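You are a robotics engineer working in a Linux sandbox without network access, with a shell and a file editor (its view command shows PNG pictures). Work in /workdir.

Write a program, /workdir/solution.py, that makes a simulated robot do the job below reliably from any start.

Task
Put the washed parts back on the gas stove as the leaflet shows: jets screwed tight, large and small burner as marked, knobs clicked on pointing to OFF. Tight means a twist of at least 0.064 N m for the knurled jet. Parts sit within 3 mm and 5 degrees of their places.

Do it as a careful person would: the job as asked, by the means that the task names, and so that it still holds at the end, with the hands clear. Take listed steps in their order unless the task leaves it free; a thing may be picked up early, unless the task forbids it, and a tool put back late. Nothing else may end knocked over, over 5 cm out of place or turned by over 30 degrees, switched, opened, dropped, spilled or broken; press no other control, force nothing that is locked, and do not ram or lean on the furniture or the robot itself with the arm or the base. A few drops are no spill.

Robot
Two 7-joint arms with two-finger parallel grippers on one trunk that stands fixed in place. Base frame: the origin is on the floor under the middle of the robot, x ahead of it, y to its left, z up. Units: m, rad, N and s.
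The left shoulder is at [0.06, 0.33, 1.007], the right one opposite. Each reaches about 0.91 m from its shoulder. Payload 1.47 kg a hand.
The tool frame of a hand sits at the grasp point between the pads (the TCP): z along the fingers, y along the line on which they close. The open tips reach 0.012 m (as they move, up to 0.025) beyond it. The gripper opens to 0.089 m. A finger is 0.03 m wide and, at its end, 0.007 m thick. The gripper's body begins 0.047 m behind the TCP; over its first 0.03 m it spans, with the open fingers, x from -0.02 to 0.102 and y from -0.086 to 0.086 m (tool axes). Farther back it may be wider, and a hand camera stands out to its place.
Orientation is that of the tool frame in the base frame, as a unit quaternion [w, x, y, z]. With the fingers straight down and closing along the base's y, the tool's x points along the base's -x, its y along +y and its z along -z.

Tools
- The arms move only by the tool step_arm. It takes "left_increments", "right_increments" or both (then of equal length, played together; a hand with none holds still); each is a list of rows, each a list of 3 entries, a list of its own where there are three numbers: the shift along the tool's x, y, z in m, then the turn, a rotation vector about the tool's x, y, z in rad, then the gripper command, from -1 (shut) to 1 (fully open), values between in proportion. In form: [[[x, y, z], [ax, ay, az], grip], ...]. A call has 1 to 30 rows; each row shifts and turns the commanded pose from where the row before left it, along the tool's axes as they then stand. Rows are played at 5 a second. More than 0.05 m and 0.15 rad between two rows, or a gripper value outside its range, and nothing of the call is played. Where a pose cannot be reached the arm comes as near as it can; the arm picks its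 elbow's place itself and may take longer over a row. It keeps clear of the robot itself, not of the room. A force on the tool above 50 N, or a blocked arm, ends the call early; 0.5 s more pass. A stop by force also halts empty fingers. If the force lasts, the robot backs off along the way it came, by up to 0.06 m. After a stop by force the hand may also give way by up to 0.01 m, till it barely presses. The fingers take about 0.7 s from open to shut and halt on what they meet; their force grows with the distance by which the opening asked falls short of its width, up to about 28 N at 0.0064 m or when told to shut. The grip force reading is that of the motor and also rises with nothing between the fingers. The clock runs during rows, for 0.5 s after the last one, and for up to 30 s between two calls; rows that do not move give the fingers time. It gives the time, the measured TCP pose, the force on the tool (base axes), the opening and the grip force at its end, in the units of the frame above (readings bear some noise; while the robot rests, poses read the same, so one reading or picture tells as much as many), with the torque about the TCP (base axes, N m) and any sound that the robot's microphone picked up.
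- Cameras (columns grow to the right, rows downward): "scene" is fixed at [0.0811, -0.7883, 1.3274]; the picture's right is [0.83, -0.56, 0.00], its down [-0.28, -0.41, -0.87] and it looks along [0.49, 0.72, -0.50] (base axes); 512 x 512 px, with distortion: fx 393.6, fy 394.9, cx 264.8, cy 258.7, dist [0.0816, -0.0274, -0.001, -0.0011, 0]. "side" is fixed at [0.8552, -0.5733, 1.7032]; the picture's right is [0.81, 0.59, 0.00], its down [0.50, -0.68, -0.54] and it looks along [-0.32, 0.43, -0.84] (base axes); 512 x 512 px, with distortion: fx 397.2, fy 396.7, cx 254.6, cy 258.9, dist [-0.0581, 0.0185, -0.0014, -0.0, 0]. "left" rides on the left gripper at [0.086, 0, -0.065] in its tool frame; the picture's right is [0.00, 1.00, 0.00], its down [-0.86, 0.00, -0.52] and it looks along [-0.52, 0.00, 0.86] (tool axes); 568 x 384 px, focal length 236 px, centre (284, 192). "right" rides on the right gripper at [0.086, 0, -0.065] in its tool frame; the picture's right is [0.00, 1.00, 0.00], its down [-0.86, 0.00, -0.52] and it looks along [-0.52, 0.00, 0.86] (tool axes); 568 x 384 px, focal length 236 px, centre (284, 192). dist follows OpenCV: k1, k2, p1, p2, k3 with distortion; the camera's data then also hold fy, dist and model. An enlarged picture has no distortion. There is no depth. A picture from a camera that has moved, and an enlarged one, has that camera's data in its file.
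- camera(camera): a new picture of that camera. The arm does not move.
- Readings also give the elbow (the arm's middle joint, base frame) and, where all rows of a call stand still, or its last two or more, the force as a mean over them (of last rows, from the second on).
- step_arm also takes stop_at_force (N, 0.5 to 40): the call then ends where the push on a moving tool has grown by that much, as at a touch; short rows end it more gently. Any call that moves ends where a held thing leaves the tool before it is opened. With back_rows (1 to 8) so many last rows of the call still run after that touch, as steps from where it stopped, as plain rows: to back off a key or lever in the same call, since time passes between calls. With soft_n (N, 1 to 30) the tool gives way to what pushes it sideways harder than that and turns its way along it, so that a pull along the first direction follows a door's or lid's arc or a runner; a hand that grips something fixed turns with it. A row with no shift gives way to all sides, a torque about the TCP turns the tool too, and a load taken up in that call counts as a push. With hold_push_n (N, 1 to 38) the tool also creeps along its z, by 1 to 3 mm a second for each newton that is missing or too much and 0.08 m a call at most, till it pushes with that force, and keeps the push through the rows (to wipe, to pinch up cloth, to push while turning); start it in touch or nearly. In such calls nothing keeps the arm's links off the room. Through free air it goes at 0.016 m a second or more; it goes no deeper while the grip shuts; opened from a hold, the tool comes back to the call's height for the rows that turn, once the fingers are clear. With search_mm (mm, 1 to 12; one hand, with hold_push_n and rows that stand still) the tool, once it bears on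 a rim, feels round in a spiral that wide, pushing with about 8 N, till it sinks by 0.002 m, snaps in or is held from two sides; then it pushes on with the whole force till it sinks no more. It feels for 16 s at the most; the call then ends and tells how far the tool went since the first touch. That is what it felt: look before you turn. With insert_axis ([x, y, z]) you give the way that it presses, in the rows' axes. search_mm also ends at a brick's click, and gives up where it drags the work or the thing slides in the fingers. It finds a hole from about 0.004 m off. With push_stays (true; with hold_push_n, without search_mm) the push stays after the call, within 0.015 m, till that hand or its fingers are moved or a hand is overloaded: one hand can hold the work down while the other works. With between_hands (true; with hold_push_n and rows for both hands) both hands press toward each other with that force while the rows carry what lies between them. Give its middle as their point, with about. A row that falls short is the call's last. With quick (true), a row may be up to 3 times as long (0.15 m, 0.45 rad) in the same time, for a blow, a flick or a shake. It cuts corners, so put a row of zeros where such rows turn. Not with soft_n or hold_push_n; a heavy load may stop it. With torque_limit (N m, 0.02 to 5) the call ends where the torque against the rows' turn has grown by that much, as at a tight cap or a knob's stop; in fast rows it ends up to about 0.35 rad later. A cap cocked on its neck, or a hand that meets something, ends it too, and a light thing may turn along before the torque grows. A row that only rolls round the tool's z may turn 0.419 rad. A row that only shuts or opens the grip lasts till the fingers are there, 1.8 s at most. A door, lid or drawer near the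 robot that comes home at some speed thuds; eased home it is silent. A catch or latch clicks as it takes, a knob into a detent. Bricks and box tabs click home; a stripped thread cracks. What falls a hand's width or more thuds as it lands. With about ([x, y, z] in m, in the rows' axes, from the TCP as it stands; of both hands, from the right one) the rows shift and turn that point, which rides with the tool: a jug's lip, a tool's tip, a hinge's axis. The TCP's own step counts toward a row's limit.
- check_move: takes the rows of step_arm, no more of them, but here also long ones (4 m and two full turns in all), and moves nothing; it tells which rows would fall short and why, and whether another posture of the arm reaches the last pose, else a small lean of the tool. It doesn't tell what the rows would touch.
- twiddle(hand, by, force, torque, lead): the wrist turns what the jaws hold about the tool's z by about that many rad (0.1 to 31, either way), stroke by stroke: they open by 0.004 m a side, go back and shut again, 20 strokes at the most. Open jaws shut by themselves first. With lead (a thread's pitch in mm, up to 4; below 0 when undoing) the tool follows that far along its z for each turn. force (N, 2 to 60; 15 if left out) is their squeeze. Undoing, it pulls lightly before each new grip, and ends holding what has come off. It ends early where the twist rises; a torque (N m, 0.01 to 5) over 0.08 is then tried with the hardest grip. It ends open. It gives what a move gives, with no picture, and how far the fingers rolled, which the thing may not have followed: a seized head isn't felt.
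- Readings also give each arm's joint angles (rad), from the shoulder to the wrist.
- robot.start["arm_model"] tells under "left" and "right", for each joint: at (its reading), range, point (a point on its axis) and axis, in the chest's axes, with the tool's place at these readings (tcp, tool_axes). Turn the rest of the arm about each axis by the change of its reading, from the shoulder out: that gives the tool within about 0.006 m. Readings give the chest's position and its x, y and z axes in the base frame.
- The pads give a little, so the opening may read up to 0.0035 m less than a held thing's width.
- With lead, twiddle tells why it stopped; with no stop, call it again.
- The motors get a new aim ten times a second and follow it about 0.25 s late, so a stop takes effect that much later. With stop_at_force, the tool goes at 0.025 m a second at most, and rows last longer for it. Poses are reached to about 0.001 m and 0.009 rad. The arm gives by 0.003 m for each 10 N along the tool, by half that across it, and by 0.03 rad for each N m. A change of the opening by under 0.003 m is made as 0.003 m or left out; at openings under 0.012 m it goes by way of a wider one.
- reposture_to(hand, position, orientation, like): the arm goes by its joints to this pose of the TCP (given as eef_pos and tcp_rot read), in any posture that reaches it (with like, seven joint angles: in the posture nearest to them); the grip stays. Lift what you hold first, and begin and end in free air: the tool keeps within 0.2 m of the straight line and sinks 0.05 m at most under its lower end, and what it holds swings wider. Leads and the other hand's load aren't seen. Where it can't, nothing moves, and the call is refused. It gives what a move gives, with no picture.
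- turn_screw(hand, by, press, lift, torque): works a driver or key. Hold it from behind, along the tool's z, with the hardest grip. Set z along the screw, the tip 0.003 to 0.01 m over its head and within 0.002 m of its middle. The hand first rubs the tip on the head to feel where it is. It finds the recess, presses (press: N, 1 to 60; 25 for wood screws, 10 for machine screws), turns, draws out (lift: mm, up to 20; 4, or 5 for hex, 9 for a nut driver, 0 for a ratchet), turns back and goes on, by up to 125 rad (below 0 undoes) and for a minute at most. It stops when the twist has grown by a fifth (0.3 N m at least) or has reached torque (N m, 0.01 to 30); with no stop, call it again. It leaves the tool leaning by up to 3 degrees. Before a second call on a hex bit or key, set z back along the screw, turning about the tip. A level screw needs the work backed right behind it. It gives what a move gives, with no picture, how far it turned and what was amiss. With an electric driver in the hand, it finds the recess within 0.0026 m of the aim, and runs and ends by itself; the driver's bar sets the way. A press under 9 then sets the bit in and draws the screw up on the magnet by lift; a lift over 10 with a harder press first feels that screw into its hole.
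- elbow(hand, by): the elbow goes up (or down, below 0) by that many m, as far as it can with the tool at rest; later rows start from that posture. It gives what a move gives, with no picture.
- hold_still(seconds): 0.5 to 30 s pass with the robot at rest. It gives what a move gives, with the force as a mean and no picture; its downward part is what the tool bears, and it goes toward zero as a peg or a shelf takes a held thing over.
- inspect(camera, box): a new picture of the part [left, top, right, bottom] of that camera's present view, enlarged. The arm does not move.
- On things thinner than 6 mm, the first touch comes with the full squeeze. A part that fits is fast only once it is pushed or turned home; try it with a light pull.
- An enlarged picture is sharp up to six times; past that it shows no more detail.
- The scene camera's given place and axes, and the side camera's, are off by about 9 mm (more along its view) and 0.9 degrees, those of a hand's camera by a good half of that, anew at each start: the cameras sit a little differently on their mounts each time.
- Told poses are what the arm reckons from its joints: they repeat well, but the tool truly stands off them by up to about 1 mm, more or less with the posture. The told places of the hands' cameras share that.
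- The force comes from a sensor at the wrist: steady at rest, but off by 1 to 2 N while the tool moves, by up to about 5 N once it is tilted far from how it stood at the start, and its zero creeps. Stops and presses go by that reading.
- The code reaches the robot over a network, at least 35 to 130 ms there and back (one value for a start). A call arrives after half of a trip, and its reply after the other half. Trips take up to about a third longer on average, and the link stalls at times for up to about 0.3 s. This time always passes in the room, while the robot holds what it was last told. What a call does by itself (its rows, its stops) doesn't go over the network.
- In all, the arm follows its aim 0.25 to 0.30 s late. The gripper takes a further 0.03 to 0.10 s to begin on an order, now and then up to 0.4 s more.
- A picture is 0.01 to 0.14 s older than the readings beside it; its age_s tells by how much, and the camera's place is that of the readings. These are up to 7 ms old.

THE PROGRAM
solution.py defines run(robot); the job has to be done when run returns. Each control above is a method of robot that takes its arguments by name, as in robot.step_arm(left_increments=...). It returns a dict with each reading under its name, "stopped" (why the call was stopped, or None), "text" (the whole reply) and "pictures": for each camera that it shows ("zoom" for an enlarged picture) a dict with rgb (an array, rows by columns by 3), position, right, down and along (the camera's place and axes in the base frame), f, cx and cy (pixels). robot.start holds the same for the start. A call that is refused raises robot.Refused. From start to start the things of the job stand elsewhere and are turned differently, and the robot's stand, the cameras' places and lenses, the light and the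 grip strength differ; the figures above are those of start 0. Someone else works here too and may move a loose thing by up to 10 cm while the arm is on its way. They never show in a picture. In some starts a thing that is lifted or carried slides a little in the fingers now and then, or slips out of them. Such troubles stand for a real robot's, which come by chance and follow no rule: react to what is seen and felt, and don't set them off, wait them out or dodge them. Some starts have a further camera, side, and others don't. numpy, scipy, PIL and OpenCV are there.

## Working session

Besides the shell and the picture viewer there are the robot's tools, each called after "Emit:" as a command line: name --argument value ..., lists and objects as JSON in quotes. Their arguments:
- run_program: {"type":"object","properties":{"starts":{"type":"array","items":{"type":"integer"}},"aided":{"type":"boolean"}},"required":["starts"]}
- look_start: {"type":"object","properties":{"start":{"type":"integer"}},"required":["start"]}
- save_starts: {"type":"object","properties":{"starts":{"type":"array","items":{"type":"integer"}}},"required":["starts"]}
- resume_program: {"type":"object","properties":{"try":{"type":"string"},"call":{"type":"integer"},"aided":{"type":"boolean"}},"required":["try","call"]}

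Start 0 reads:
time_s: 0.0
left_eef_pos: [0.3711, 0.2764, 1.0911]
left_tcp_rot: [0.0, 0.0, 1.0, 0.0]
left_wrist_force: [0.0, 0.0, 0.0]
left_wrist_torque: [0.0, 0.0, 0.0]
left_width: 0.0888
left_grip_force: 0.0
left_joint angles: [0.569, -0.576, -0.283, 2.185, -0.154, 1.515, -2.803]
left_elbow: [-0.031, 0.4061, 1.28]
right_eef_pos: [0.3719, -0.123, 1.1045]
right_tcp_rot: [0.001, 0.0, 1.0, 0.001]
right_wrist_force: [0.0, 0.0, 0.0]
right_wrist_torque: [0.0, 0.0, 0.0]
right_width: 0.0888
right_grip_force: 0.1
right_joint angles: [1.028, -0.374, -0.351, 1.993, -0.126, 1.501, -2.433]
right_elbow: [0.0439, -0.3919, 1.298]
chest position: [-0.0002, -0.0, 1.0071]
chest axes: [[1.0, 0.0004, 0.0], [-0.0004, 1.0, 0.0], [0.0, 0.0, 1.0]]
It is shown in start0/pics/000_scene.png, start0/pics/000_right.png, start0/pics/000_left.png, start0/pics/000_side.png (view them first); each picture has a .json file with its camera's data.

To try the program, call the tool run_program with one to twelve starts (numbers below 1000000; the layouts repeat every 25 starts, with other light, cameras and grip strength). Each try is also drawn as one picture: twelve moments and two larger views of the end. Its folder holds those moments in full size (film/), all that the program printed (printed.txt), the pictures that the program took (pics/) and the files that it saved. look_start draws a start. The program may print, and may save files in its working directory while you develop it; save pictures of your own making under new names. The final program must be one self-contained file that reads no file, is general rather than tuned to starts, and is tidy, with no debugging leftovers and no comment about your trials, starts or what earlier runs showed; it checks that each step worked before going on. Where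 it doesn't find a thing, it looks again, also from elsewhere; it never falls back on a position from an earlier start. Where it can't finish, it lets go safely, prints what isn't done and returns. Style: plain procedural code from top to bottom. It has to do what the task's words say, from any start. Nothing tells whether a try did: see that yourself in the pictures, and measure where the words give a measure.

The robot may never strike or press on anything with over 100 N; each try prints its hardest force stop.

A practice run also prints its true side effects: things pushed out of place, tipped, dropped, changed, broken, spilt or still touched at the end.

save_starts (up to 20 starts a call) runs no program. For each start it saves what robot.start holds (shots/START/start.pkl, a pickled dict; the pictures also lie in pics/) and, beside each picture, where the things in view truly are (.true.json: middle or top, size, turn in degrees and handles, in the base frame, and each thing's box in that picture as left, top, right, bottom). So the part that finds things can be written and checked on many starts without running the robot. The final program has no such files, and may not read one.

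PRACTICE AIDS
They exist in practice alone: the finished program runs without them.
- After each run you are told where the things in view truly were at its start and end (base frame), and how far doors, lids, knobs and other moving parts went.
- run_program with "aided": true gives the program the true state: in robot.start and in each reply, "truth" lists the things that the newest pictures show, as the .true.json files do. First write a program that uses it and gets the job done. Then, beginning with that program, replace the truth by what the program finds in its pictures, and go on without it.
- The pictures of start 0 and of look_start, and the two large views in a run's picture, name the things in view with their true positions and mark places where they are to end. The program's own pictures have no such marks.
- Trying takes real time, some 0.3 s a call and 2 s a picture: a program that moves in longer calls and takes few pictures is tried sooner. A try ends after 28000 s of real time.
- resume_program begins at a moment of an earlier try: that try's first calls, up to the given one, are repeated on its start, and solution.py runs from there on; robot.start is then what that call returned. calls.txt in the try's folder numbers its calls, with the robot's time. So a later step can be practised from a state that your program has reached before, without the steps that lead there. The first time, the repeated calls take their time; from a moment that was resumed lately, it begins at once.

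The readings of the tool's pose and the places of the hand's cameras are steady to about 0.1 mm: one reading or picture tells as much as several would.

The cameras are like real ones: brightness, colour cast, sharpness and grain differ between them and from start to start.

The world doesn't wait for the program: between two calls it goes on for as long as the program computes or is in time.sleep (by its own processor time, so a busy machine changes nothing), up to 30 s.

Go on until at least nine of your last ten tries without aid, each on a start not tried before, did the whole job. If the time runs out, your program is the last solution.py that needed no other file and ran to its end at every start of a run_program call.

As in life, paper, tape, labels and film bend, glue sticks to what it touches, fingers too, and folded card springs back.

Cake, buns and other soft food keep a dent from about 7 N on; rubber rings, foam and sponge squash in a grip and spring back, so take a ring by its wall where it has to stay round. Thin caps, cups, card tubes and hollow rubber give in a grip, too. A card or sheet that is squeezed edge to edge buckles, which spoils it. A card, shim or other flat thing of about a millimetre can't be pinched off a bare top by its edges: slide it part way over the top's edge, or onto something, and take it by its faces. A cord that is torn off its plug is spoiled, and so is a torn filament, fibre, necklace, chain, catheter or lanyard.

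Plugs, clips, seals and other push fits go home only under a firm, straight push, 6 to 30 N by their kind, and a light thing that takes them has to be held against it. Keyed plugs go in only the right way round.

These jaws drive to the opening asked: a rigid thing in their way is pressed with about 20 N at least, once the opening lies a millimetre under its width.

```bash
cd /workdir; ls -laR . | head -50; cat start0/pics/*.json; nproc; free -g; python3 -c "import cv2, scipy, numpy; print(cv2.__version__, scipy.__version__, numpy.__version__)"; python3 --version; pip list 2>/dev/null
```

```text
.:
total 16
drwxr-xr-x  4 agent agent 4096 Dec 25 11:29 .
drwxr-xr-x 22 root  root  4096 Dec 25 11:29 ..
drwxr-xr-x  2 agent agent 4096 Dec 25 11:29 pics
drwxr-xr-x  3 agent agent 4096 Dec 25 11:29 start0

./pics:
total 8
drwxr-xr-x 2 agent agent 4096 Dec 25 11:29 .
drwxr-xr-x 4 agent agent 4096 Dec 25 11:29 ..

./start0:
total 12
drwxr-xr-x 3 agent agent 4096 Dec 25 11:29 .
drwxr-xr-x 4 agent agent 4096 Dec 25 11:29 ..
drwxr-xr-x 2 agent agent 4096 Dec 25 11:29 pics

./start0/pics:
total 1432
drwxr-xr-x 2 agent agent   4096 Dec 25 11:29 .
drwxr-xr-x 3 agent agent   4096 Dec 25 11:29 ..
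-rw-r--r-- 1 agent agent    196 Jan  1  1970 000_left.json
-rw-r--r-- 1 agent agent 278925 Jan  1  1970 000_left.png
-rw-r--r-- 1 agent agent    195 Jan  1  1970 000_right.json
-rw-r--r-- 1 agent agent 363376 Jan  1  1970 000_right.png
-rw-r--r-- 1 agent agent    277 Jan  1  1970 000_scene.json
-rw-r--r-- 1 agent agent 385169 Jan  1  1970 000_scene.png
-rw-r--r-- 1 agent agent    275 Jan  1  1970 000_side.json
-rw-r--r-- 1 agent agent 404229 Jan  1  1970 000_side.png
{"position": [0.2848, 0.2764, 1.1556], "right": [-0.0022, 1.0, -0.0004], "down": [0.8553, 0.0021, 0.5182], "along": [0.5182, 0.0007, -0.8553], "f": 235.9, "cx": 284.0, "cy": 192.0, "age_s": 0.036}{"position": [0.2847, -0.1229, 1.1685], "right": [-0.002, 1.0, 0.0019], "down": [0.8552, 0.0007, 0.5184], "along": [0.5184, 0.0027, -0.8552], "f": 235.9, "cx": 284.0, "cy": 192.0, "age_s": 0.031}{"position": [0.0811, -0.7883, 1.3274], "right": [0.8279, -0.5608, 0.0], "down": [-0.2784, -0.4111, -0.868], "along": [0.4868, 0.7187, -0.4965], "f": 393.6, "cx": 264.8, "cy": 258.7, "fy": 394.9, "dist": [0.0816, -0.0274, -0.001, -0.0011, 0], "model": "radial", "age_s": 0.092}{"position": [0.8552, -0.5733, 1.7032], "right": [0.8063, 0.5914, 0.0], "down": [0.4982, -0.6793, -0.5388], "along": [-0.3187, 0.4345, -0.8424], "f": 397.2, "cx": 254.6, "cy": 258.9, "fy": 396.7, "dist": [-0.0581, 0.0185, -0.0014, -0.0, 0], "model": "radial", "age_s": 0.122}2
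               total        used        free      shared  buff/cache   available
Mem:               3           0           3           0           0           3
Swap:              0           0           0
4.12.0 1.16.1 2.3.5
Python 3.13.15
```

View /workdir/start0/pics/000_scene.png

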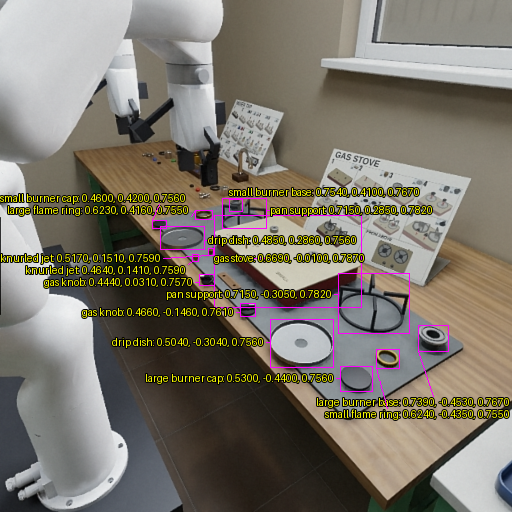

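View /workdir/start0/pics/000_right.png

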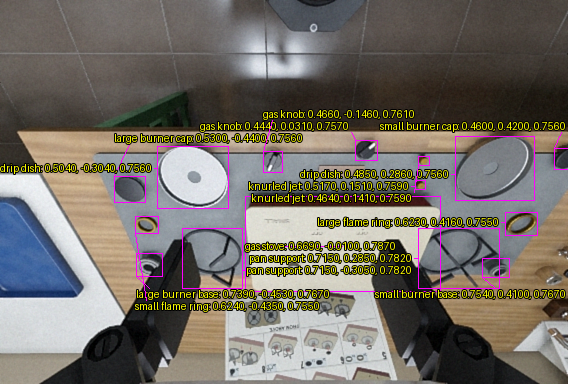

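View /workdir/start0/pics/000_left.png

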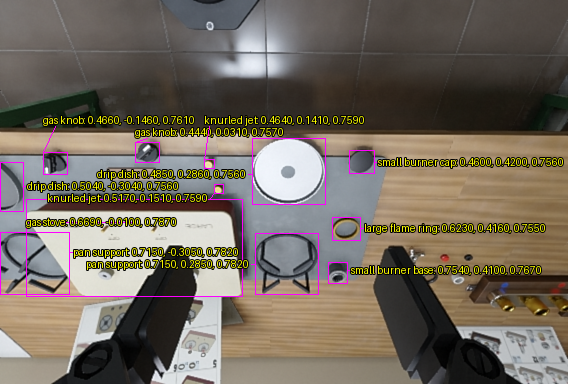

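View /workdir/start0/pics/000_side.png

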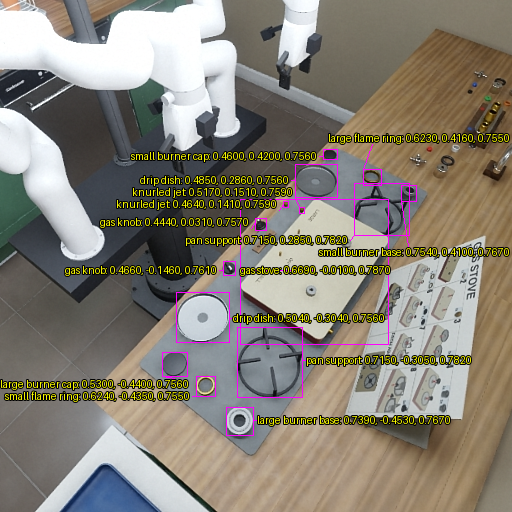

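Emit:
save_starts --starts '[0,1,2,3,4,5,6,7,8,9,10,11]'

```text
shots/0: start.pkl, pics/000_scene.true.json, pics/000_right.true.json, pics/000_left.true.json, pics/000_side.true.json
shots/1: start.pkl, pics/000_scene.true.json, pics/000_right.true.json, pics/000_left.true.json, pics/000_side.true.json
shots/2: start.pkl, pics/000_scene.true.json, pics/000_right.true.json, pics/000_left.true.json, pics/000_side.true.json
shots/3: start.pkl, pics/000_scene.true.json, pics/000_right.true.json, pics/000_left.true.json, pics/000_side.true.json
shots/4: start.pkl, pics/000_scene.true.json, pics/000_right.true.json, pics/000_left.true.json, pics/000_side.true.json
shots/5: start.pkl, pics/000_scene.true.json, pics/000_right.true.json, pics/000_left.true.json, pics/000_side.true.json
shots/6: start.pkl, pics/000_scene.true.json, pics/000_right.true.json, pics/000_left.true.json, pics/000_side.true.json
shots/7: start.pkl, pics/000_scene.true.json, pics/000_right.true.json, pics/000_left.true.json, pics/000_side.true.json
shots/8: start.pkl, pics/000_scene.true.json, pics/000_right.true.json, pics/000_left.true.json, pics/000_side.true.json
shots/9: start.pkl, pics/000_scene.true.json, pics/000_right.true.json, pics/000_left.true.json, pics/000_side.true.json
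shots/10: start.pkl, pics/000_scene.true.json, pics/000_right.true.json, pics/000_left.true.json, pics/000_side.true.json
shots/11: start.pkl, pics/000_scene.true.json, pics/000_right.true.json, pics/000_left.true.json, pics/000_side.true.json
```

Emit:
look_start --start 1

```text
time_s: 0.0
left_eef_pos: [0.395, 0.2412, 1.0484]
left_tcp_rot: [0.001, -0.001, 1.0, 0.0]
left_wrist_force: [0.0, 0.0, 0.0]
left_wrist_torque: [0.0, 0.0, 0.0]
left_width: 0.0888
left_grip_force: 0.1
left_joint angles: [1.419, -0.773, -0.815, 2.204, -0.534, 1.532, -2.349]
left_elbow: [0.071, 0.512, 1.242]
right_eef_pos: [0.3737, -0.1168, 1.1053]
right_tcp_rot: [0.0, 0.0, 1.0, 0.001]
right_wrist_force: [0.0, 0.0, 0.0]
right_wrist_torque: [0.0, 0.0, 0.0]
right_width: 0.0888
right_grip_force: 0.0
right_joint angles: [0.951, -0.346, -0.286, 1.976, -0.094, 1.497, -2.452]
right_elbow: [0.042, -0.3812, 1.3]
chest position: [-0.0, 0.0, 1.0069]
chest axes: [[1.0, 0.0004, 0.0], [-0.0004, 1.0, 0.0], [0.0, 0.0, 1.0]]
pictures: runs/002_start1/pics/000_scene.png, runs/002_start1/pics/000_right.png, runs/002_start1/pics/000_left.png, runs/002_start1/pics/000_side.png
```

```bash
cd /workdir; ls shots/0 shots/0/pics; cat shots/0/pics/000_side.true.json; echo; python3 -c "
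import pickle
s=pickle.load(open('shots/0/start.pkl','rb'))
for k,v in s.items():
    if k=='pictures':
        for c,p in v.items(): print(c,{a:(b if a!='rgb' else b.shape) for a,b in p.items()})
    else: print(k,v)
"
```

```text
shots/0:
pics
start.pkl

shots/0/pics:
000_left.json
000_left.png
000_left.true.json
000_right.json
000_right.png
000_right.true.json
000_scene.json
000_scene.png
000_scene.true.json
000_side.json
000_side.png
000_side.true.json
{"time_s": 0.0, "things": [{"name": "gas stove", "centre": [0.669, -0.01, 0.787], "size": [0.38, 0.258, 0.074], "yaw": -90.0, "tilt": 0, "foot_top_z": [0.75, 0.824], "box": [240, 199, 388, 344]}, {"name": "drip dish", "centre": [0.485, 0.286, 0.756], "size": [0.136, 0.136, 0.013], "yaw": -108.0, "tilt": 0, "foot_top_z": [0.75, 0.763], "box": [295, 164, 337, 197]}, {"name": "large burner base", "centre": [0.739, -0.453, 0.767], "size": [0.058, 0.058, 0.034], "yaw": 43.0, "tilt": 0, "foot_top_z": [0.75, 0.784], "box": [226, 407, 253, 435]}, {"name": "large flame ring", "centre": [0.623, 0.416, 0.755], "size": [0.058, 0.058, 0.011], "yaw": -150.0, "tilt": 0, "foot_top_z": [0.75, 0.761], "box": [363, 169, 381, 185]}, {"name": "large burner cap", "centre": [0.53, -0.44, 0.756], "size": [0.059, 0.059, 0.012], "yaw": -90.0, "tilt": 0, "foot_top_z": [0.75, 0.762], "box": [162, 352, 187, 376]}, {"name": "pan support", "centre": [0.715, 0.285, 0.782], "size": [0.152, 0.152, 0.064], "yaw": -90.0, "tilt": 0, "foot_top_z": [0.75, 0.814], "box": [354, 183, 409, 235]}, {"name": "drip dish", "centre": [0.504, -0.304, 0.756], "size": [0.136, 0.136, 0.013], "yaw": 81.0, "tilt": 0, "foot_top_z": [0.75, 0.763], "box": [176, 292, 229, 342]}, {"name": "small burner base", "centre": [0.754, 0.41, 0.767], "size": [0.044, 0.044, 0.034], "yaw":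 26.0, "tilt": 0, "foot_top_z": [0.75, 0.784], "box": [401, 185, 416, 201]}, {"name": "small flame ring", "centre": [0.624, -0.435, 0.755], "size": [0.044, 0.044, 0.011], "yaw": 1.0, "tilt": 0, "foot_top_z": [0.75, 0.761], "box": [196, 376, 215, 396]}, {"name": "small burner cap", "centre": [0.46, 0.42, 0.756], "size": [0.045, 0.045, 0.012], "yaw": -176.0, "tilt": 0, "foot_top_z": [0.75, 0.762], "box": [323, 149, 337, 159]}, {"name": "pan support", "centre": [0.715, -0.305, 0.782], "size": [0.152, 0.152, 0.064], "yaw": -90.0, "tilt": 0, "foot_top_z": [0.75, 0.814], "box": [237, 327, 302, 397]}, {"name": "knurled jet", "centre": [0.517, 0.151, 0.759], "size": [0.015, 0.015, 0.018], "yaw": 71.0, "tilt": 0, "foot_top_z": [0.75, 0.767], "box": [299, 207, 304, 213]}, {"name": "gas knob", "centre": [0.444, 0.031, 0.757], "size": [0.036, 0.036, 0.022], "yaw": 43.0, "tilt": 25, "foot_top_z": [0.736, 0.778], "box": [255, 218, 266, 230]}, {"name": "knurled jet", "centre": [0.464, 0.141, 0.759], "size": [0.015, 0.015, 0.018], "yaw": 3.0, "tilt": 0, "foot_top_z": [0.75, 0.767], "box": [283, 201, 288, 207]}, {"name": "gas knob", "centre": [0.466, -0.146, 0.761], "size": [0.036, 0.036, 0.022], "yaw": -114.0, "tilt": 0, "foot_top_z": [0.75, 0.772], "box": [223, 261, 235, 275]}]}
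stopped None
text time_s: 0.0
left_eef_pos: [0.3711, 0.2764, 1.0911]
left_tcp_rot: [0.0, 0.0, 1.0, 0.0]
left_wrist_force: [0.0, 0.0, 0.0]
left_wrist_torque: [0.0, 0.0, 0.0]
left_width: 0.0888
left_grip_force: 0.0
left_joint angles: [0.569, -0.576, -0.283, 2.185, -0.154, 1.515, -2.803]
left_elbow: [-0.031, 0.4061, 1.28]
right_eef_pos: [0.3719, -0.123, 1.1045]
right_tcp_rot: [0.001, 0.0, 1.0, 0.001]
right_wrist_force: [0.0, 0.0, 0.0]
right_wrist_torque: [0.0, 0.0, 0.0]
right_width: 0.0888
right_grip_force: 0.1
right_joint angles: [1.028, -0.374, -0.351, 1.993, -0.126, 1.501, -2.433]
right_elbow: [0.0439, -0.3919, 1.298]
chest position: [-0.0002, -0.0, 1.0071]
chest axes: [[1.0, 0.0004, 0.0], [-0.0004, 1.0, 0.0], [0.0, 0.0, 1.0]]
time_s 0.0
left_eef_pos [0.3711, 0.2764, 1.0911]
left_tcp_rot [0.0, 0.0, 1.0, 0.0]
left_wrist_force [0.0, 0.0, 0.0]
left_wrist_torque [0.0, 0.0, 0.0]
left_width 0.0888
left_grip_force 0.0
left_joint angles [0.569, -0.576, -0.283, 2.185, -0.154, 1.515, -2.803]
left_elbow [-0.031, 0.4061, 1.28]
right_eef_pos [0.3719, -0.123, 1.1045]
right_tcp_rot [0.001, 0.0, 1.0, 0.001]
right_wrist_force [0.0, 0.0, 0.0]
right_wrist_torque [0.0, 0.0, 0.0]
right_width 0.0888
right_grip_force 0.1
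right_joint angles [1.028, -0.374, -0.351, 1.993, -0.126, 1.501, -2.433]
right_elbow [0.0439, -0.3919, 1.298]
chest position [-0.0002, -0.0, 1.0071]
chest axes [[1.0, 0.0004, 0.0], [-0.0004, 1.0, 0.0], [0.0, 0.0, 1.0]]
scene {'position': array([ 0.0811, -0.7883,  1.3274]), 'right': array([ 0.8279, -0.5608,  0.    ]), 'down': array([-0.2784, -0.4111, -0.868 ]), 'along': array([ 0.4868,  0.7187, -0.4965]), 'f': 393.6, 'cx': 264.8, 'cy': 258.7, 'fy': 394.9, 'dist': array([ 0.0816, -0.0274, -0.001 , -0.0011,  0.    ]), 'model': 'radial', 'age_s': 0.092, 'rgb': (512, 512, 3)}
right {'position': array([ 0.2847, -0.1229,  1.1685]), 'right': array([-0.002 ,  1.    ,  0.0019]), 'down': array([8.552e-01, 7.000e-04, 5.184e-01]), 'along': array([ 0.5184,  0.0027, -0.8552]), 'f': 235.9, 'cx': 284.0, 'cy': 192.0, 'age_s': 0.031, 'rgb': (384, 568, 3)}
left {'position': array([0.2848, 0.2764, 1.1556]), 'right': array([-2.2e-03,  1.0e+00, -4.0e-04]), 'down': array([0.8553, 0.0021, 0.5182]), 'along': array([ 5.182e-01,  7.000e-04, -8.553e-01]), 'f': 235.9, 'cx': 284.0, 'cy': 192.0, 'age_s': 0.036, 'rgb': (384, 568, 3)}
side {'position': array([ 0.8552, -0.5733,  1.7032]), 'right': array([0.8063, 0.5914, 0.    ]), 'down': array([ 0.4982, -0.6793, -0.5388]), 'along': array([-0.3187,  0.4345, -0.8424]), 'f': 397.2, 'cx': 254.6, 'cy': 258.9, 'fy': 396.7, 'dist': array([-0.0581,  0.0185, -0.0014, -0.    ,  0.    ]), 'model': 'radial', 'age_s': 0.122, 'rgb': (512, 512, 3)}
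arm_model {'left': {'at': [0.56898, -0.57631, -0.28257, 2.18463, -0.15289, 1.51495, -2.80248], 'range': [[-3.05433, 3.05433], [-2.02458, 2.05949], [-3.05433, 3.05433], [-0.05236, 3.15905], [-3.05433, 3.05433], [-1.65806, 3.10669], [-3.05433, 3.05433]], 'point': [[0.06, 0.33, 0.0], [0.06, 0.33, 0.0], [-0.0745, 0.416, 0.2457], [-0.031, 0.4056, 0.2731], [0.2994, 0.3017, 0.3307], [0.2994, 0.3017, 0.3307], [0.3712, 0.2764, 0.2338]], 'axis': [[0.0, 0.0, -1.0], [0.5388, 0.8424, 0.0], [0.4591, -0.2936, -0.8384], [0.3206, 0.935, -0.1519], [-0.9417, 0.3318, 0.0552], [0.3323, 0.9432, 0.0002], [-0.0007, 0.0, 1.0]], 'slides': [False, False, False, False, False, False, False], 'tcp': [0.3713, 0.2764, 0.084], 'tool_axes': [[-1.0, -0.0003, -0.0007], [-0.0003, 1.0, 0.0], [0.0007, 0.0, -1.0]]}, 'right': {'at': [1.02817, -0.3735, -0.35116, 1.99229, -0.12549, 1.50063, -2.43334], 'range': [[-3.05433, 3.05433], [-2.02458, 2.05949], [-3.05433, 3.05433], [-0.05236, 3.15905], [-3.05433, 3.05433], [-1.65806, 3.10669], [-3.05433, 3.05433]], 'point': [[0.06, -0.33, 0.0], [0.06, -0.33, 0.0], [0.0048, -0.4216, 0.2728], [0.044, -0.3916, 0.2908], [0.3138, -0.1733, 0.3441], [0.3138, -0.1733, 0.3441], [0.3716, -0.1237, 0.2473]], 'axis': [[0.0, 0.0, 1.0], [-0.8564, 0.5163, 0.0], [-0.1884, -0.3125, 0.931], [-0.6388, 0.7591, 0.1255], [0.7577, 0.649, -0.0682], [-0.6505, 0.7595, 0.0008], [0.001, 0.0018, -1.0]], 'slides': [False, False, False, False, False, False, False], 'tcp': [0.3718, -0.1234, 0.0975], 'tool_axes': [[-1.0, 0.0001, -0.001], [0.0001, 1.0, 0.0018], [0.001, 0.0018, -1.0]]}}
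```

View /workdir/runs/002_start1/pics/000_side.png

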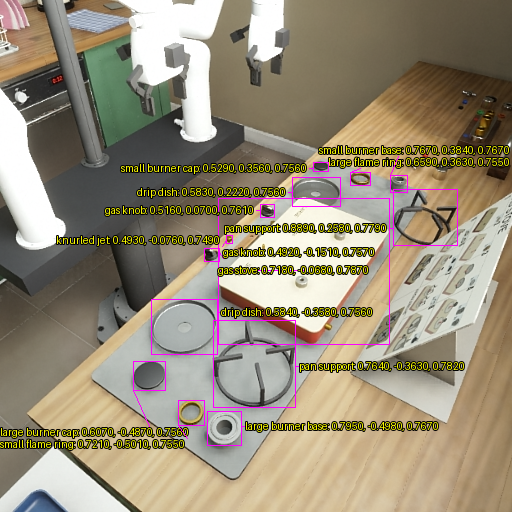

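```bash
cd /workdir; cat > tr.py <<'E'
import json,glob,sys,pickle
def truth(n):
    T={}
    for f in sorted(glob.glob(f'shots/{n}/pics/*.true.json')):
        for t in json.load(open(f))['things']:
            T[(t['name'],tuple(t['centre']))]=t
    return sorted(T.values(),key=lambda t:(t['name'],t['centre'][1]))
if __name__=='__main__':
  for n in sys.argv[1:]:
    s=pickle.load(open(f'shots/{n}/start.pkl','rb'))
    print('---',n,list(s['pictures']),s['left_eef_pos'],s['right_eef_pos'],s['chest position'])
    for t in truth(n):
        print('  ',t['name'],t['centre'],t['size'],t['yaw'],t['tilt'],t['foot_top_z'],{k:v for k,v in t.items() if k not in('name','centre','size','yaw','tilt','foot_top_z','box')})
E
python3 tr.py 1 2 3 4 5 6
cat > solution.py <<'E'
import numpy as np
from PIL import Image
def run(robot):
    for i,b in enumerate([[310,140,480,310],[320,145,400,225],[395,160,475,240],[315,205,395,285],[380,220,460,300]]):
        r=robot.inspect(camera='scene',box=b)
        print(r['text'])
    for b in [[340,230,500,430],[370,235,490,330],[345,320,470,425],[230,190,370,340]]:
        r=robot.inspect(camera='side',box=b)
    r=robot.inspect(camera='right',box=[215,280,395,384])
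    print({k:(v if k!='rgb' else v.shape) for k,v in r['pictures']['zoom'].items()})
E
```

```text
--- 1 ['scene', 'right', 'left', 'side'] [0.395, 0.2412, 1.0484] [0.3737, -0.1168, 1.1053] [-0.0, 0.0, 1.0069]
   drip dish [0.584, -0.358, 0.756] [0.136, 0.136, 0.013] -90.0 0 [0.75, 0.763] {}
   drip dish [0.583, 0.222, 0.756] [0.136, 0.136, 0.013] -90.0 0 [0.75, 0.763] {}
   gas knob [0.492, -0.151, 0.757] [0.036, 0.036, 0.022] -99.0 24 [0.738, 0.776] {}
   gas knob [0.516, 0.07, 0.761] [0.036, 0.036, 0.022] -96.0 0 [0.75, 0.772] {}
   gas stove [0.718, -0.068, 0.787] [0.38, 0.258, 0.074] -90.0 0 [0.75, 0.824] {}
   knurled jet [0.493, -0.076, 0.749] [0.015, 0.015, 0.018] -101.0 0 [0.74, 0.757] {}
   knurled jet [0.561, 0.027, 0.759] [0.015, 0.015, 0.018] 44.0 0 [0.75, 0.767] {}
   large burner base [0.795, -0.498, 0.767] [0.058, 0.058, 0.034] -90.0 0 [0.75, 0.784] {}
   large burner cap [0.607, -0.487, 0.756] [0.059, 0.059, 0.012] -43.0 0 [0.75, 0.762] {}
   large flame ring [0.659, 0.363, 0.755] [0.058, 0.058, 0.011] 152.0 0 [0.75, 0.761] {}
   pan support [0.764, -0.363, 0.782] [0.152, 0.152, 0.064] -90.0 0 [0.75, 0.814] {}
   pan support [0.889, 0.258, 0.779] [0.152, 0.152, 0.064] -93.0 5 [0.74, 0.818] {}
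   small burner base [0.767, 0.384, 0.767] [0.044, 0.044, 0.034] -70.0 0 [0.75, 0.784] {}
   small burner cap [0.529, 0.356, 0.756] [0.045, 0.045, 0.012] 129.0 0 [0.75, 0.762] {}
   small flame ring [0.721, -0.501, 0.755] [0.044, 0.044, 0.011] 110.0 0 [0.75, 0.761] {}
--- 2 ['scene', 'right', 'left', 'side'] [0.4324, 0.1669, 1.0318] [0.4165, -0.2022, 1.0647] [-0.0, 0.0001, 1.007]
   draining board [0.68, -0.11, 0.748] [0.97, 0.35, 0.016] -90.0 0 [0.74, 0.756] {}
   drip dish [0.585, -0.4, 0.756] [0.136, 0.136, 0.013] -90.0 0 [0.75, 0.763] {}
   drip dish [0.585, 0.18, 0.756] [0.136, 0.136, 0.013] -90.0 0 [0.75, 0.763] {}
   gas knob [0.55, -0.209, 0.761] [0.036, 0.036, 0.022] 60.0 0 [0.75, 0.772] {}
   gas knob [0.516, 0.044, 0.761] [0.036, 0.036, 0.022] -137.0 0 [0.75, 0.772] {}
   gas stove [0.719, -0.11, 0.787] [0.38, 0.258, 0.074] -90.0 0 [0.75, 0.824] {}
   knurled jet [0.537, -0.302, 0.759] [0.015, 0.015, 0.018] 80.0 0 [0.75, 0.767] {}
   knurled jet [0.495, -0.081, 0.749] [0.015, 0.015, 0.018] -4.0 0 [0.74, 0.757] {}
   large burner base [0.767, -0.55, 0.767] [0.058, 0.058, 0.034] 73.0 0 [0.75, 0.784] {}
   large burner cap [0.536, -0.557, 0.756] [0.059, 0.059, 0.012] -7.0 0 [0.75, 0.762] {}
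   large flame ring [0.715, 0.336, 0.755] [0.058, 0.058, 0.011] -62.0 0 [0.75, 0.761] {}
   pan support [0.765, -0.405, 0.782] [0.152, 0.152, 0.064] -90.0 0 [0.75, 0.814] {}
   pan support [0.765, 0.185, 0.782] [0.152, 0.152, 0.064] -90.0 0 [0.75, 0.814] {}
   small burner base [0.795, 0.32, 0.767] [0.044, 0.044, 0.034] -90.0 0 [0.75, 0.784] {}
   small burner cap [0.59, 0.326, 0.756] [0.045, 0.045, 0.012] -33.0 0 [0.75, 0.762] {}
   small flame ring [0.649, -0.528, 0.755] [0.044, 0.044, 0.011] -88.0 0 [0.75, 0.761] {}
--- 3 ['scene', 'right', 'left', 'side'] [0.4041, 0.2249, 1.0531] [0.4363, -0.1534, 1.0329] [0.0001, 0.0002, 1.0069]
   draining board [0.68, -0.11, 0.748] [0.97, 0.35, 0.016] -90.0 0 [0.74, 0.756] {}
   drip dish [0.585, -0.4, 0.756] [0.136, 0.136, 0.013] -90.0 0 [0.75, 0.763] {}
   drip dish [0.585, 0.18, 0.756] [0.136, 0.136, 0.013] -90.0 0 [0.75, 0.763] {}
   gas knob [0.539, -0.195, 0.761] [0.036, 0.036, 0.022] 102.0 0 [0.75, 0.772] {}
   gas knob [0.495, 0.074, 0.757] [0.036, 0.036, 0.022] 9.0 27 [0.738, 0.777] {}
   gas stove [0.719, -0.11, 0.787] [0.38, 0.258, 0.074] -90.0 0 [0.75, 0.824] {}
   knurled jet [0.558, -0.243, 0.759] [0.015, 0.015, 0.018] 96.0 0 [0.75, 0.767] {}
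   knurled jet [0.495, -0.152, 0.749] [0.015, 0.015, 0.018] -116.0 0 [0.74, 0.757] {}
   large burner base [0.759, -0.531, 0.767] [0.058, 0.058, 0.034] -80.0 0 [0.75, 0.784] {}
   large burner cap [0.537, -0.543, 0.756] [0.059, 0.059, 0.012] -29.0 0 [0.75, 0.762] {}
   large flame ring [0.669, 0.319, 0.755] [0.058, 0.058, 0.011] -148.0 0 [0.75, 0.761] {}
   pan support [0.765, -0.405, 0.782] [0.152, 0.152, 0.064] -90.0 0 [0.75, 0.814] {}
   pan support [0.765, 0.185, 0.782] [0.152, 0.152, 0.064] -90.0 0 [0.75, 0.814] {}
   small burner base [0.849, 0.334, 0.767] [0.044, 0.044, 0.034] -136.0 0 [0.75, 0.784] {}
   small burner cap [0.495, 0.31, 0.752] [0.045, 0.045, 0.012] -107.0 26 [0.734, 0.77] {}
   small flame ring [0.68, -0.533, 0.755] [0.044, 0.044, 0.011] 54.0 0 [0.75, 0.761] {}
--- 4 ['scene', 'right', 'left', 'side'] [0.4477, 0.2907, 1.0416] [0.4403, -0.1426, 1.0366] [-0.0002, 0.0001, 1.0071]
   draining board [0.63, -0.06, 0.748] [0.97, 0.35, 0.016] -90.0 0 [0.74, 0.756] {}
   drip dish [0.535, -0.35, 0.756] [0.136, 0.136, 0.013] -90.0 0 [0.75, 0.763] {}
   drip dish [0.535, 0.23, 0.756] [0.136, 0.136, 0.013] -90.0 0 [0.75, 0.763] {}
   gas knob [0.487, -0.243, 0.761] [0.036, 0.036, 0.022] 66.0 0 [0.75, 0.772] {}
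   gas knob [0.489, 0.126, 0.761] [0.036, 0.036, 0.022] -89.0 0 [0.75, 0.772] {}
   gas stove [0.669, -0.06, 0.787] [0.38, 0.258, 0.074] -90.0 0 [0.75, 0.824] {}
   knurled jet [0.502, -0.137, 0.759] [0.015, 0.015, 0.018] -128.0 0 [0.75, 0.767] {}
   knurled jet [0.463, -0.071, 0.759] [0.015, 0.015, 0.018] 20.0 0 [0.75, 0.767] {}
   large burner base [0.797, -0.511, 0.767] [0.058, 0.058, 0.034] -156.0 0 [0.75, 0.784] {}
   large burner cap [0.544, -0.475, 0.756] [0.059, 0.059, 0.012] 131.0 0 [0.75, 0.762] {}
   large flame ring [0.451, 0.394, 0.754] [0.058, 0.058, 0.011] 98.0 19 [0.738, 0.77] {}
   pan support [0.715, -0.355, 0.782] [0.152, 0.152, 0.064] -90.0 0 [0.75, 0.814] {}
   pan support [0.715, 0.235, 0.782] [0.152, 0.152, 0.064] -90.0 0 [0.75, 0.814] {}
   small burner base [0.777, 0.376, 0.767] [0.044, 0.044, 0.034] 80.0 0 [0.75, 0.784] {}
   small burner cap [0.643, 0.377, 0.756] [0.045, 0.045, 0.012] 60.0 0 [0.75, 0.762] {}
   small flame ring [0.441, -0.481, 0.751] [0.044, 0.044, 0.011] -89.0 17 [0.74, 0.763] {}
--- 5 ['scene', 'right', 'left', 'side'] [0.3944, 0.2424, 1.0712] [0.5039, -0.1061, 1.0166] [0.0, -0.0002, 1.0072]
   draining board [0.679, -0.102, 0.748] [0.97, 0.35, 0.016] -90.0 0 [0.74, 0.756] {}
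   drip dish [0.582, -0.391, 0.756] [0.136, 0.136, 0.013] -90.0 0 [0.75, 0.763] {}
   drip dish [0.586, 0.189, 0.756] [0.136, 0.136, 0.013] -90.0 0 [0.75, 0.763] {}
   gas knob [0.536, -0.253, 0.761] [0.036, 0.036, 0.022] -108.0 0 [0.75, 0.772] {}
   gas knob [0.528, 0.288, 0.761] [0.036, 0.036, 0.022] 91.0 0 [0.75, 0.772] {}
   gas stove [0.718, -0.102, 0.787] [0.38, 0.258, 0.074] -90.0 0 [0.75, 0.824] {}
   knurled jet [0.541, -0.013, 0.759] [0.015, 0.015, 0.018] -40.0 0 [0.75, 0.767] {}
   knurled jet [0.497, 0.09, 0.749] [0.015, 0.015, 0.018] 10.0 0 [0.74, 0.757] {}
   large burner base [0.841, -0.558, 0.767] [0.058, 0.058, 0.034] 128.0 0 [0.75, 0.784] {}
   large burner cap [0.51, -0.535, 0.756] [0.059, 0.059, 0.012] 87.0 0 [0.75, 0.762] {}
   large flame ring [0.656, 0.335, 0.755] [0.058, 0.058, 0.011] 165.0 0 [0.75, 0.761] {}
   pan support [0.762, -0.398, 0.782] [0.152, 0.152, 0.064] -90.0 0 [0.75, 0.814] {}
   pan support [0.766, 0.192, 0.782] [0.152, 0.152, 0.064] -90.0 0 [0.75, 0.814] {}
   small burner base [0.797, 0.327, 0.767] [0.044, 0.044, 0.034] -90.0 0 [0.75, 0.784] {}
   small burner cap [0.582, 0.329, 0.756] [0.045, 0.045, 0.012] -90.0 0 [0.75, 0.762] {}
   small flame ring [0.711, -0.533, 0.755] [0.044, 0.044, 0.011] 165.0 0 [0.75, 0.761] {}
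--- 6 ['scene', 'right', 'left', 'side'] [0.4126, 0.2104, 1.0678] [0.3782, -0.102, 1.0676] [0.0, 0.0, 1.007]
   draining board [0.588, -0.067, 0.748] [0.97, 0.35, 0.016] -89.0 0 [0.74, 0.756] {}
   drip dish [0.498, -0.359, 0.756] [0.136, 0.136, 0.013] -89.0 0 [0.75, 0.763] {}
   drip dish [0.488, 0.221, 0.756] [0.136, 0.136, 0.013] -89.0 0 [0.75, 0.763] {}
   gas knob [0.406, -0.185, 0.758] [0.036, 0.036, 0.022] 108.0 30 [0.737, 0.779] {}
   gas knob [0.425, 0.012, 0.761] [0.036, 0.036, 0.022] 77.0 0 [0.75, 0.772] {}
   gas stove [0.627, -0.066, 0.787] [0.38, 0.258, 0.074] -89.0 0 [0.75, 0.824] {}
   knurled jet [0.439, -0.238, 0.759] [0.015, 0.015, 0.018] -82.0 0 [0.75, 0.767] {}
   knurled jet [0.432, 0.108, 0.759] [0.015, 0.015, 0.018] -65.0 0 [0.75, 0.767] {}
   large burner base [0.73, -0.5, 0.767] [0.058, 0.058, 0.034] -93.0 0 [0.75, 0.784] {}
   large burner cap [0.495, -0.499, 0.756] [0.059, 0.059, 0.012] -89.0 0 [0.75, 0.762] {}
   large flame ring [0.604, 0.384, 0.755] [0.058, 0.058, 0.011] 78.0 0 [0.75, 0.761] {}
   pan support [0.678, -0.361, 0.782] [0.152, 0.152, 0.064] -89.0 0 [0.75, 0.814] {}
   pan support [0.668, 0.229, 0.782] [0.152, 0.152, 0.064] -89.0 0 [0.75, 0.814] {}
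   small burner base [0.696, 0.365, 0.767] [0.044, 0.044, 0.034] -89.0 0 [0.75, 0.784] {}
   small burner cap [0.498, 0.364, 0.756] [0.045, 0.045, 0.012] -152.0 0 [0.75, 0.762] {}
   small flame ring [0.605, -0.497, 0.755] [0.044, 0.044, 0.011] -89.0 0 [0.75, 0.761] {}
```

Emit:
run_program --starts '[0]'

```text
start 0: the program ran to its end; ended at 1 s after 10 calls; force stops 0; side effects: none; picture: runs/003_start0/film.png
truly, at the start (base frame, m): gas stove middle [0.669, -0.01, 0.787], turned -90.0 degrees; drip dish middle [0.485, 0.286, 0.756], turned -108.0 degrees; large burner base middle [0.739, -0.453, 0.767], turned 43.0 degrees; large flame ring middle [0.623, 0.416, 0.755], turned -150.0 degrees; large burner cap middle [0.53, -0.44, 0.756], turned -90.0 degrees; pan support middle [0.715, 0.285, 0.782], turned -90.0 degrees; drip dish middle [0.504, -0.304, 0.756], turned 81.0 degrees; small burner base middle [0.754, 0.41, 0.767], turned 26.0 degrees; small flame ring middle [0.624, -0.435, 0.755], turned 1.0 degrees; small burner cap middle [0.46, 0.42, 0.756], turned -176.0 degrees; pan support middle [0.715, -0.305, 0.782], turned -90.0 degrees; knurled jet middle [0.517, 0.151, 0.759], turned 71.0 degrees; gas knob middle [0.444, 0.031, 0.757], turned 43.0 degrees; knurled jet middle [0.464, 0.141, 0.759], turned 3.0 degrees; gas knob middle [0.466, -0.146, 0.761], turned -114.0 degrees
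truly, at the end (base frame, m): gas stove middle [0.669, -0.01, 0.787], turned -90.0 degrees; drip dish middle [0.485, 0.286, 0.756], turned -108.0 degrees; large burner base middle [0.739, -0.453, 0.767], turned 43.0 degrees; large flame ring middle [0.623, 0.416, 0.755], turned -150.0 degrees; large burner cap middle [0.53, -0.44, 0.756], turned -90.0 degrees; pan support middle [0.715, 0.285, 0.782], turned -90.0 degrees; drip dish middle [0.504, -0.304, 0.756], turned 81.0 degrees; small burner base middle [0.754, 0.41, 0.767], turned 26.0 degrees; small flame ring middle [0.624, -0.435, 0.755], turned 1.0 degrees; small burner cap middle [0.46, 0.42, 0.756], turned -176.0 degrees; pan support middle [0.715, -0.305, 0.782], turned -90.0 degrees; knurled jet middle [0.517, 0.151, 0.759], turned 71.0 degrees; gas knob middle [0.444, 0.031, 0.757], turned 43.0 degrees; knurled jet middle [0.464, 0.141, 0.759], turned 3.0 degrees; gas knob middle [0.466, -0.146, 0.761], turned -114.0 degrees
3.04 times; it has an f, cx and cy of its own
6.46 times; it has an f, cx and cy of its own
6.49 times; it has an f, cx and cy of its own
6.43 times; it has an f, cx and cy of its own
6.46 times; it has an f, cx and cy of its own
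{'position': array([ 0.2847, -0.123 ,  1.1684]), 'right': array([-0.0016,  1.    ,  0.0018]), 'down': array([8.552e-01, 4.000e-04, 5.184e-01]), 'along': array([ 0.5184,  0.0024, -0.8552]), 'f': 744.4, 'cx': 217.7, 'cy': -221.9, 'age_s': 0.044, 'rgb': (384, 568, 3)}
```

```bash
cd /workdir; ls runs/003_start0 runs/003_start0/pics; cat runs/003_start0/calls.txt
```

```text
runs/003_start0:
calls.txt
film
film.png
pics
printed.txt
solution.py

runs/003_start0/pics:
000_left.json
000_left.png
000_right.json
000_right.png
000_scene.json
000_scene.png
000_side.json
000_side.png
001_zoom.json
001_zoom.png
002_zoom.json
002_zoom.png
003_zoom.json
003_zoom.png
004_zoom.json
004_zoom.png
005_zoom.json
005_zoom.png
006_zoom.json
006_zoom.png
007_zoom.json
007_zoom.png
008_zoom.json
008_zoom.png
009_zoom.json
009_zoom.png
010_zoom.json
010_zoom.png
1 0.1 s inspect
2 0.1 s inspect
3 0.1 s inspect
4 0.2 s inspect
5 0.3 s inspect
6 0.3 s inspect
7 0.4 s inspect
8 0.5 s inspect
9 0.5 s inspect
10 0.6 s inspect
```

View /workdir/runs/003_start0/film.png

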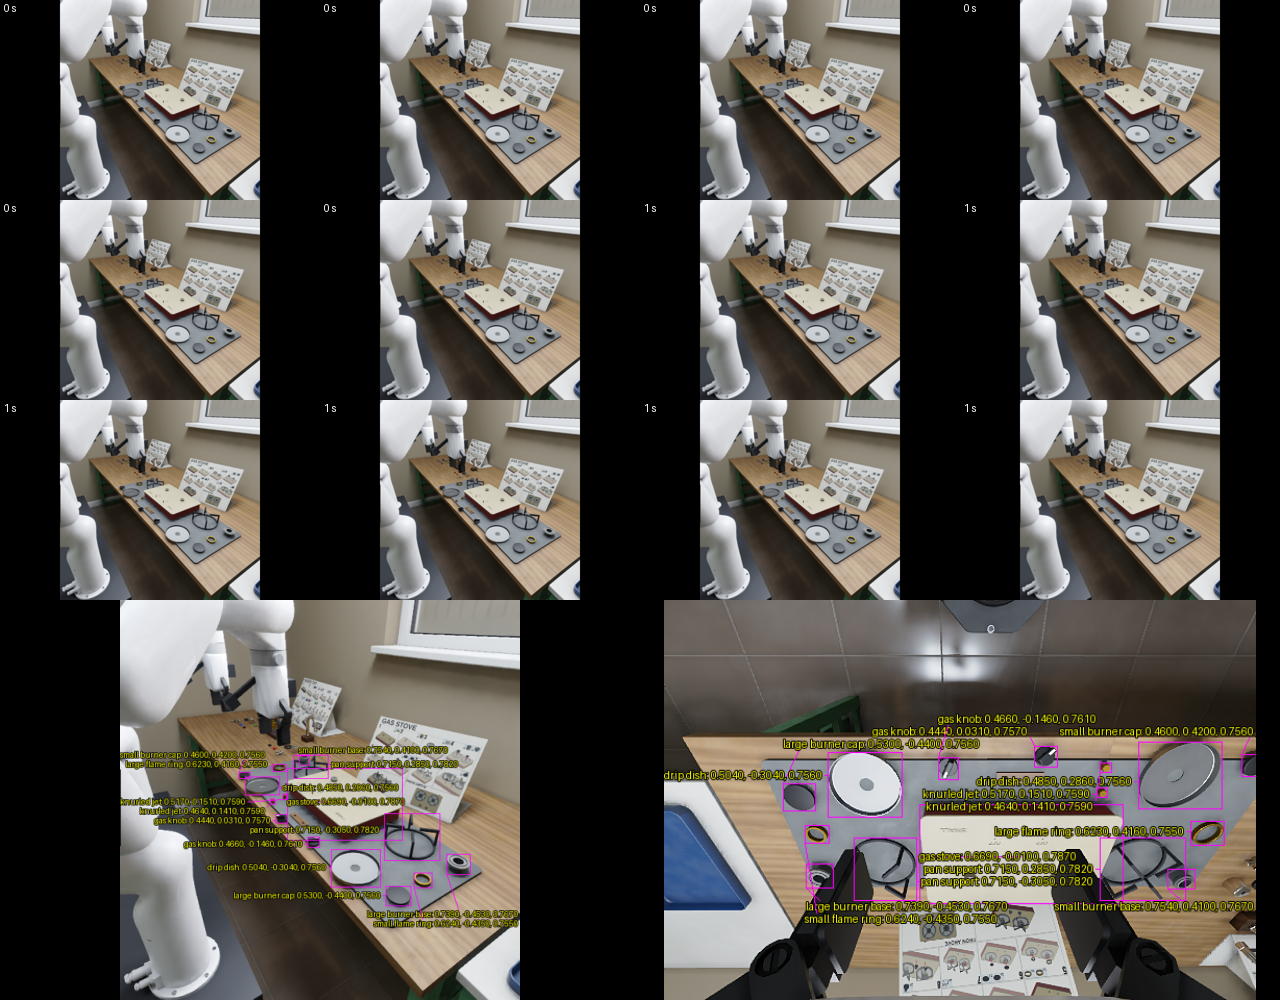

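View /workdir/runs/003_start0/pics/001_zoom.png

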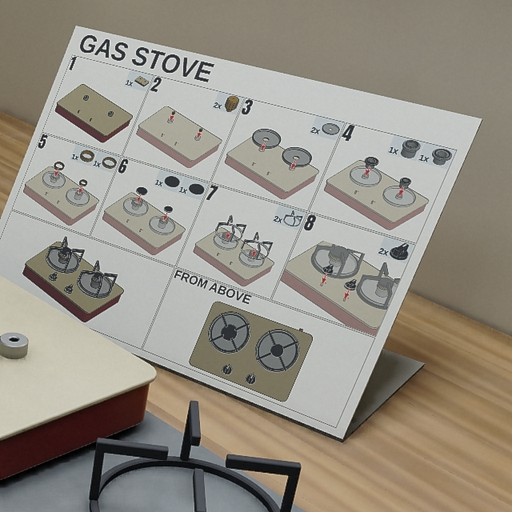

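```bash
cd /workdir; cat > mont.py <<'E'
import sys
from PIL import Image
def mont(out,files,cols,scale=1):
    ims=[Image.open(f).convert('RGB') for f in files]
    ims=[i.resize((int(i.width*scale),int(i.height*scale)),Image.LANCZOS) for i in ims]
    w=max(i.width for i in ims);h=max(i.height for i in ims)
    rows=(len(ims)+cols-1)//cols
    M=Image.new('RGB',(w*cols,h*rows))
    for k,i in enumerate(ims): M.paste(i,(k%cols*w,k//cols*h))
    M.save(out)
if __name__=='__main__':
    mont(sys.argv[1],sys.argv[4:],int(sys.argv[2]),float(sys.argv[3]))
E
python3 mont.py pics/m.png 2 1 runs/003_start0/pics/00[2-5]_zoom.png
```

```text
(no output)
```

View /workdir/pics/m.png

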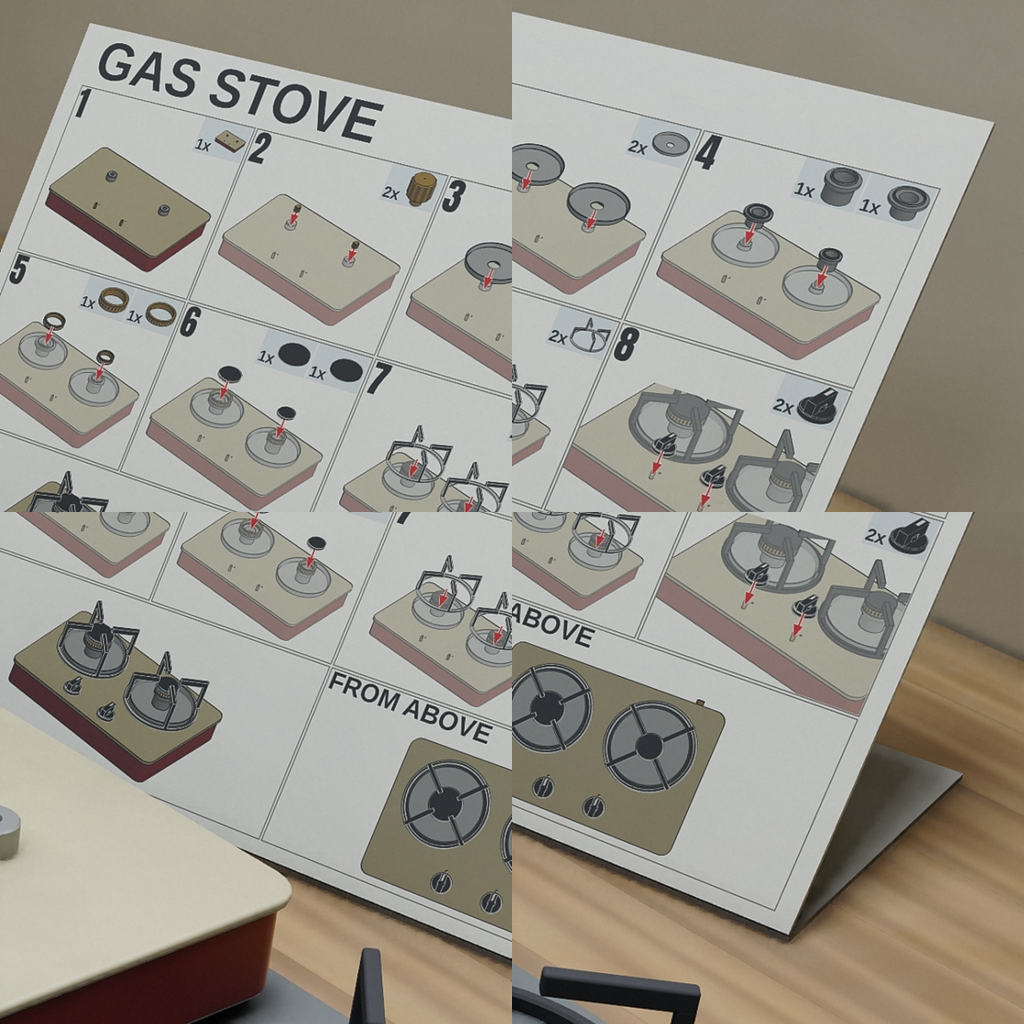

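```bash
cd /workdir; python3 mont.py pics/m.png 2 1 runs/003_start0/pics/00[6-9]_zoom.png; python3 mont.py pics/m2.png 3 0.9 shots/{0,1,2,3,4,5,6,7,8,9,10,11}/pics/000_right.png
```

```text
(no output)
```

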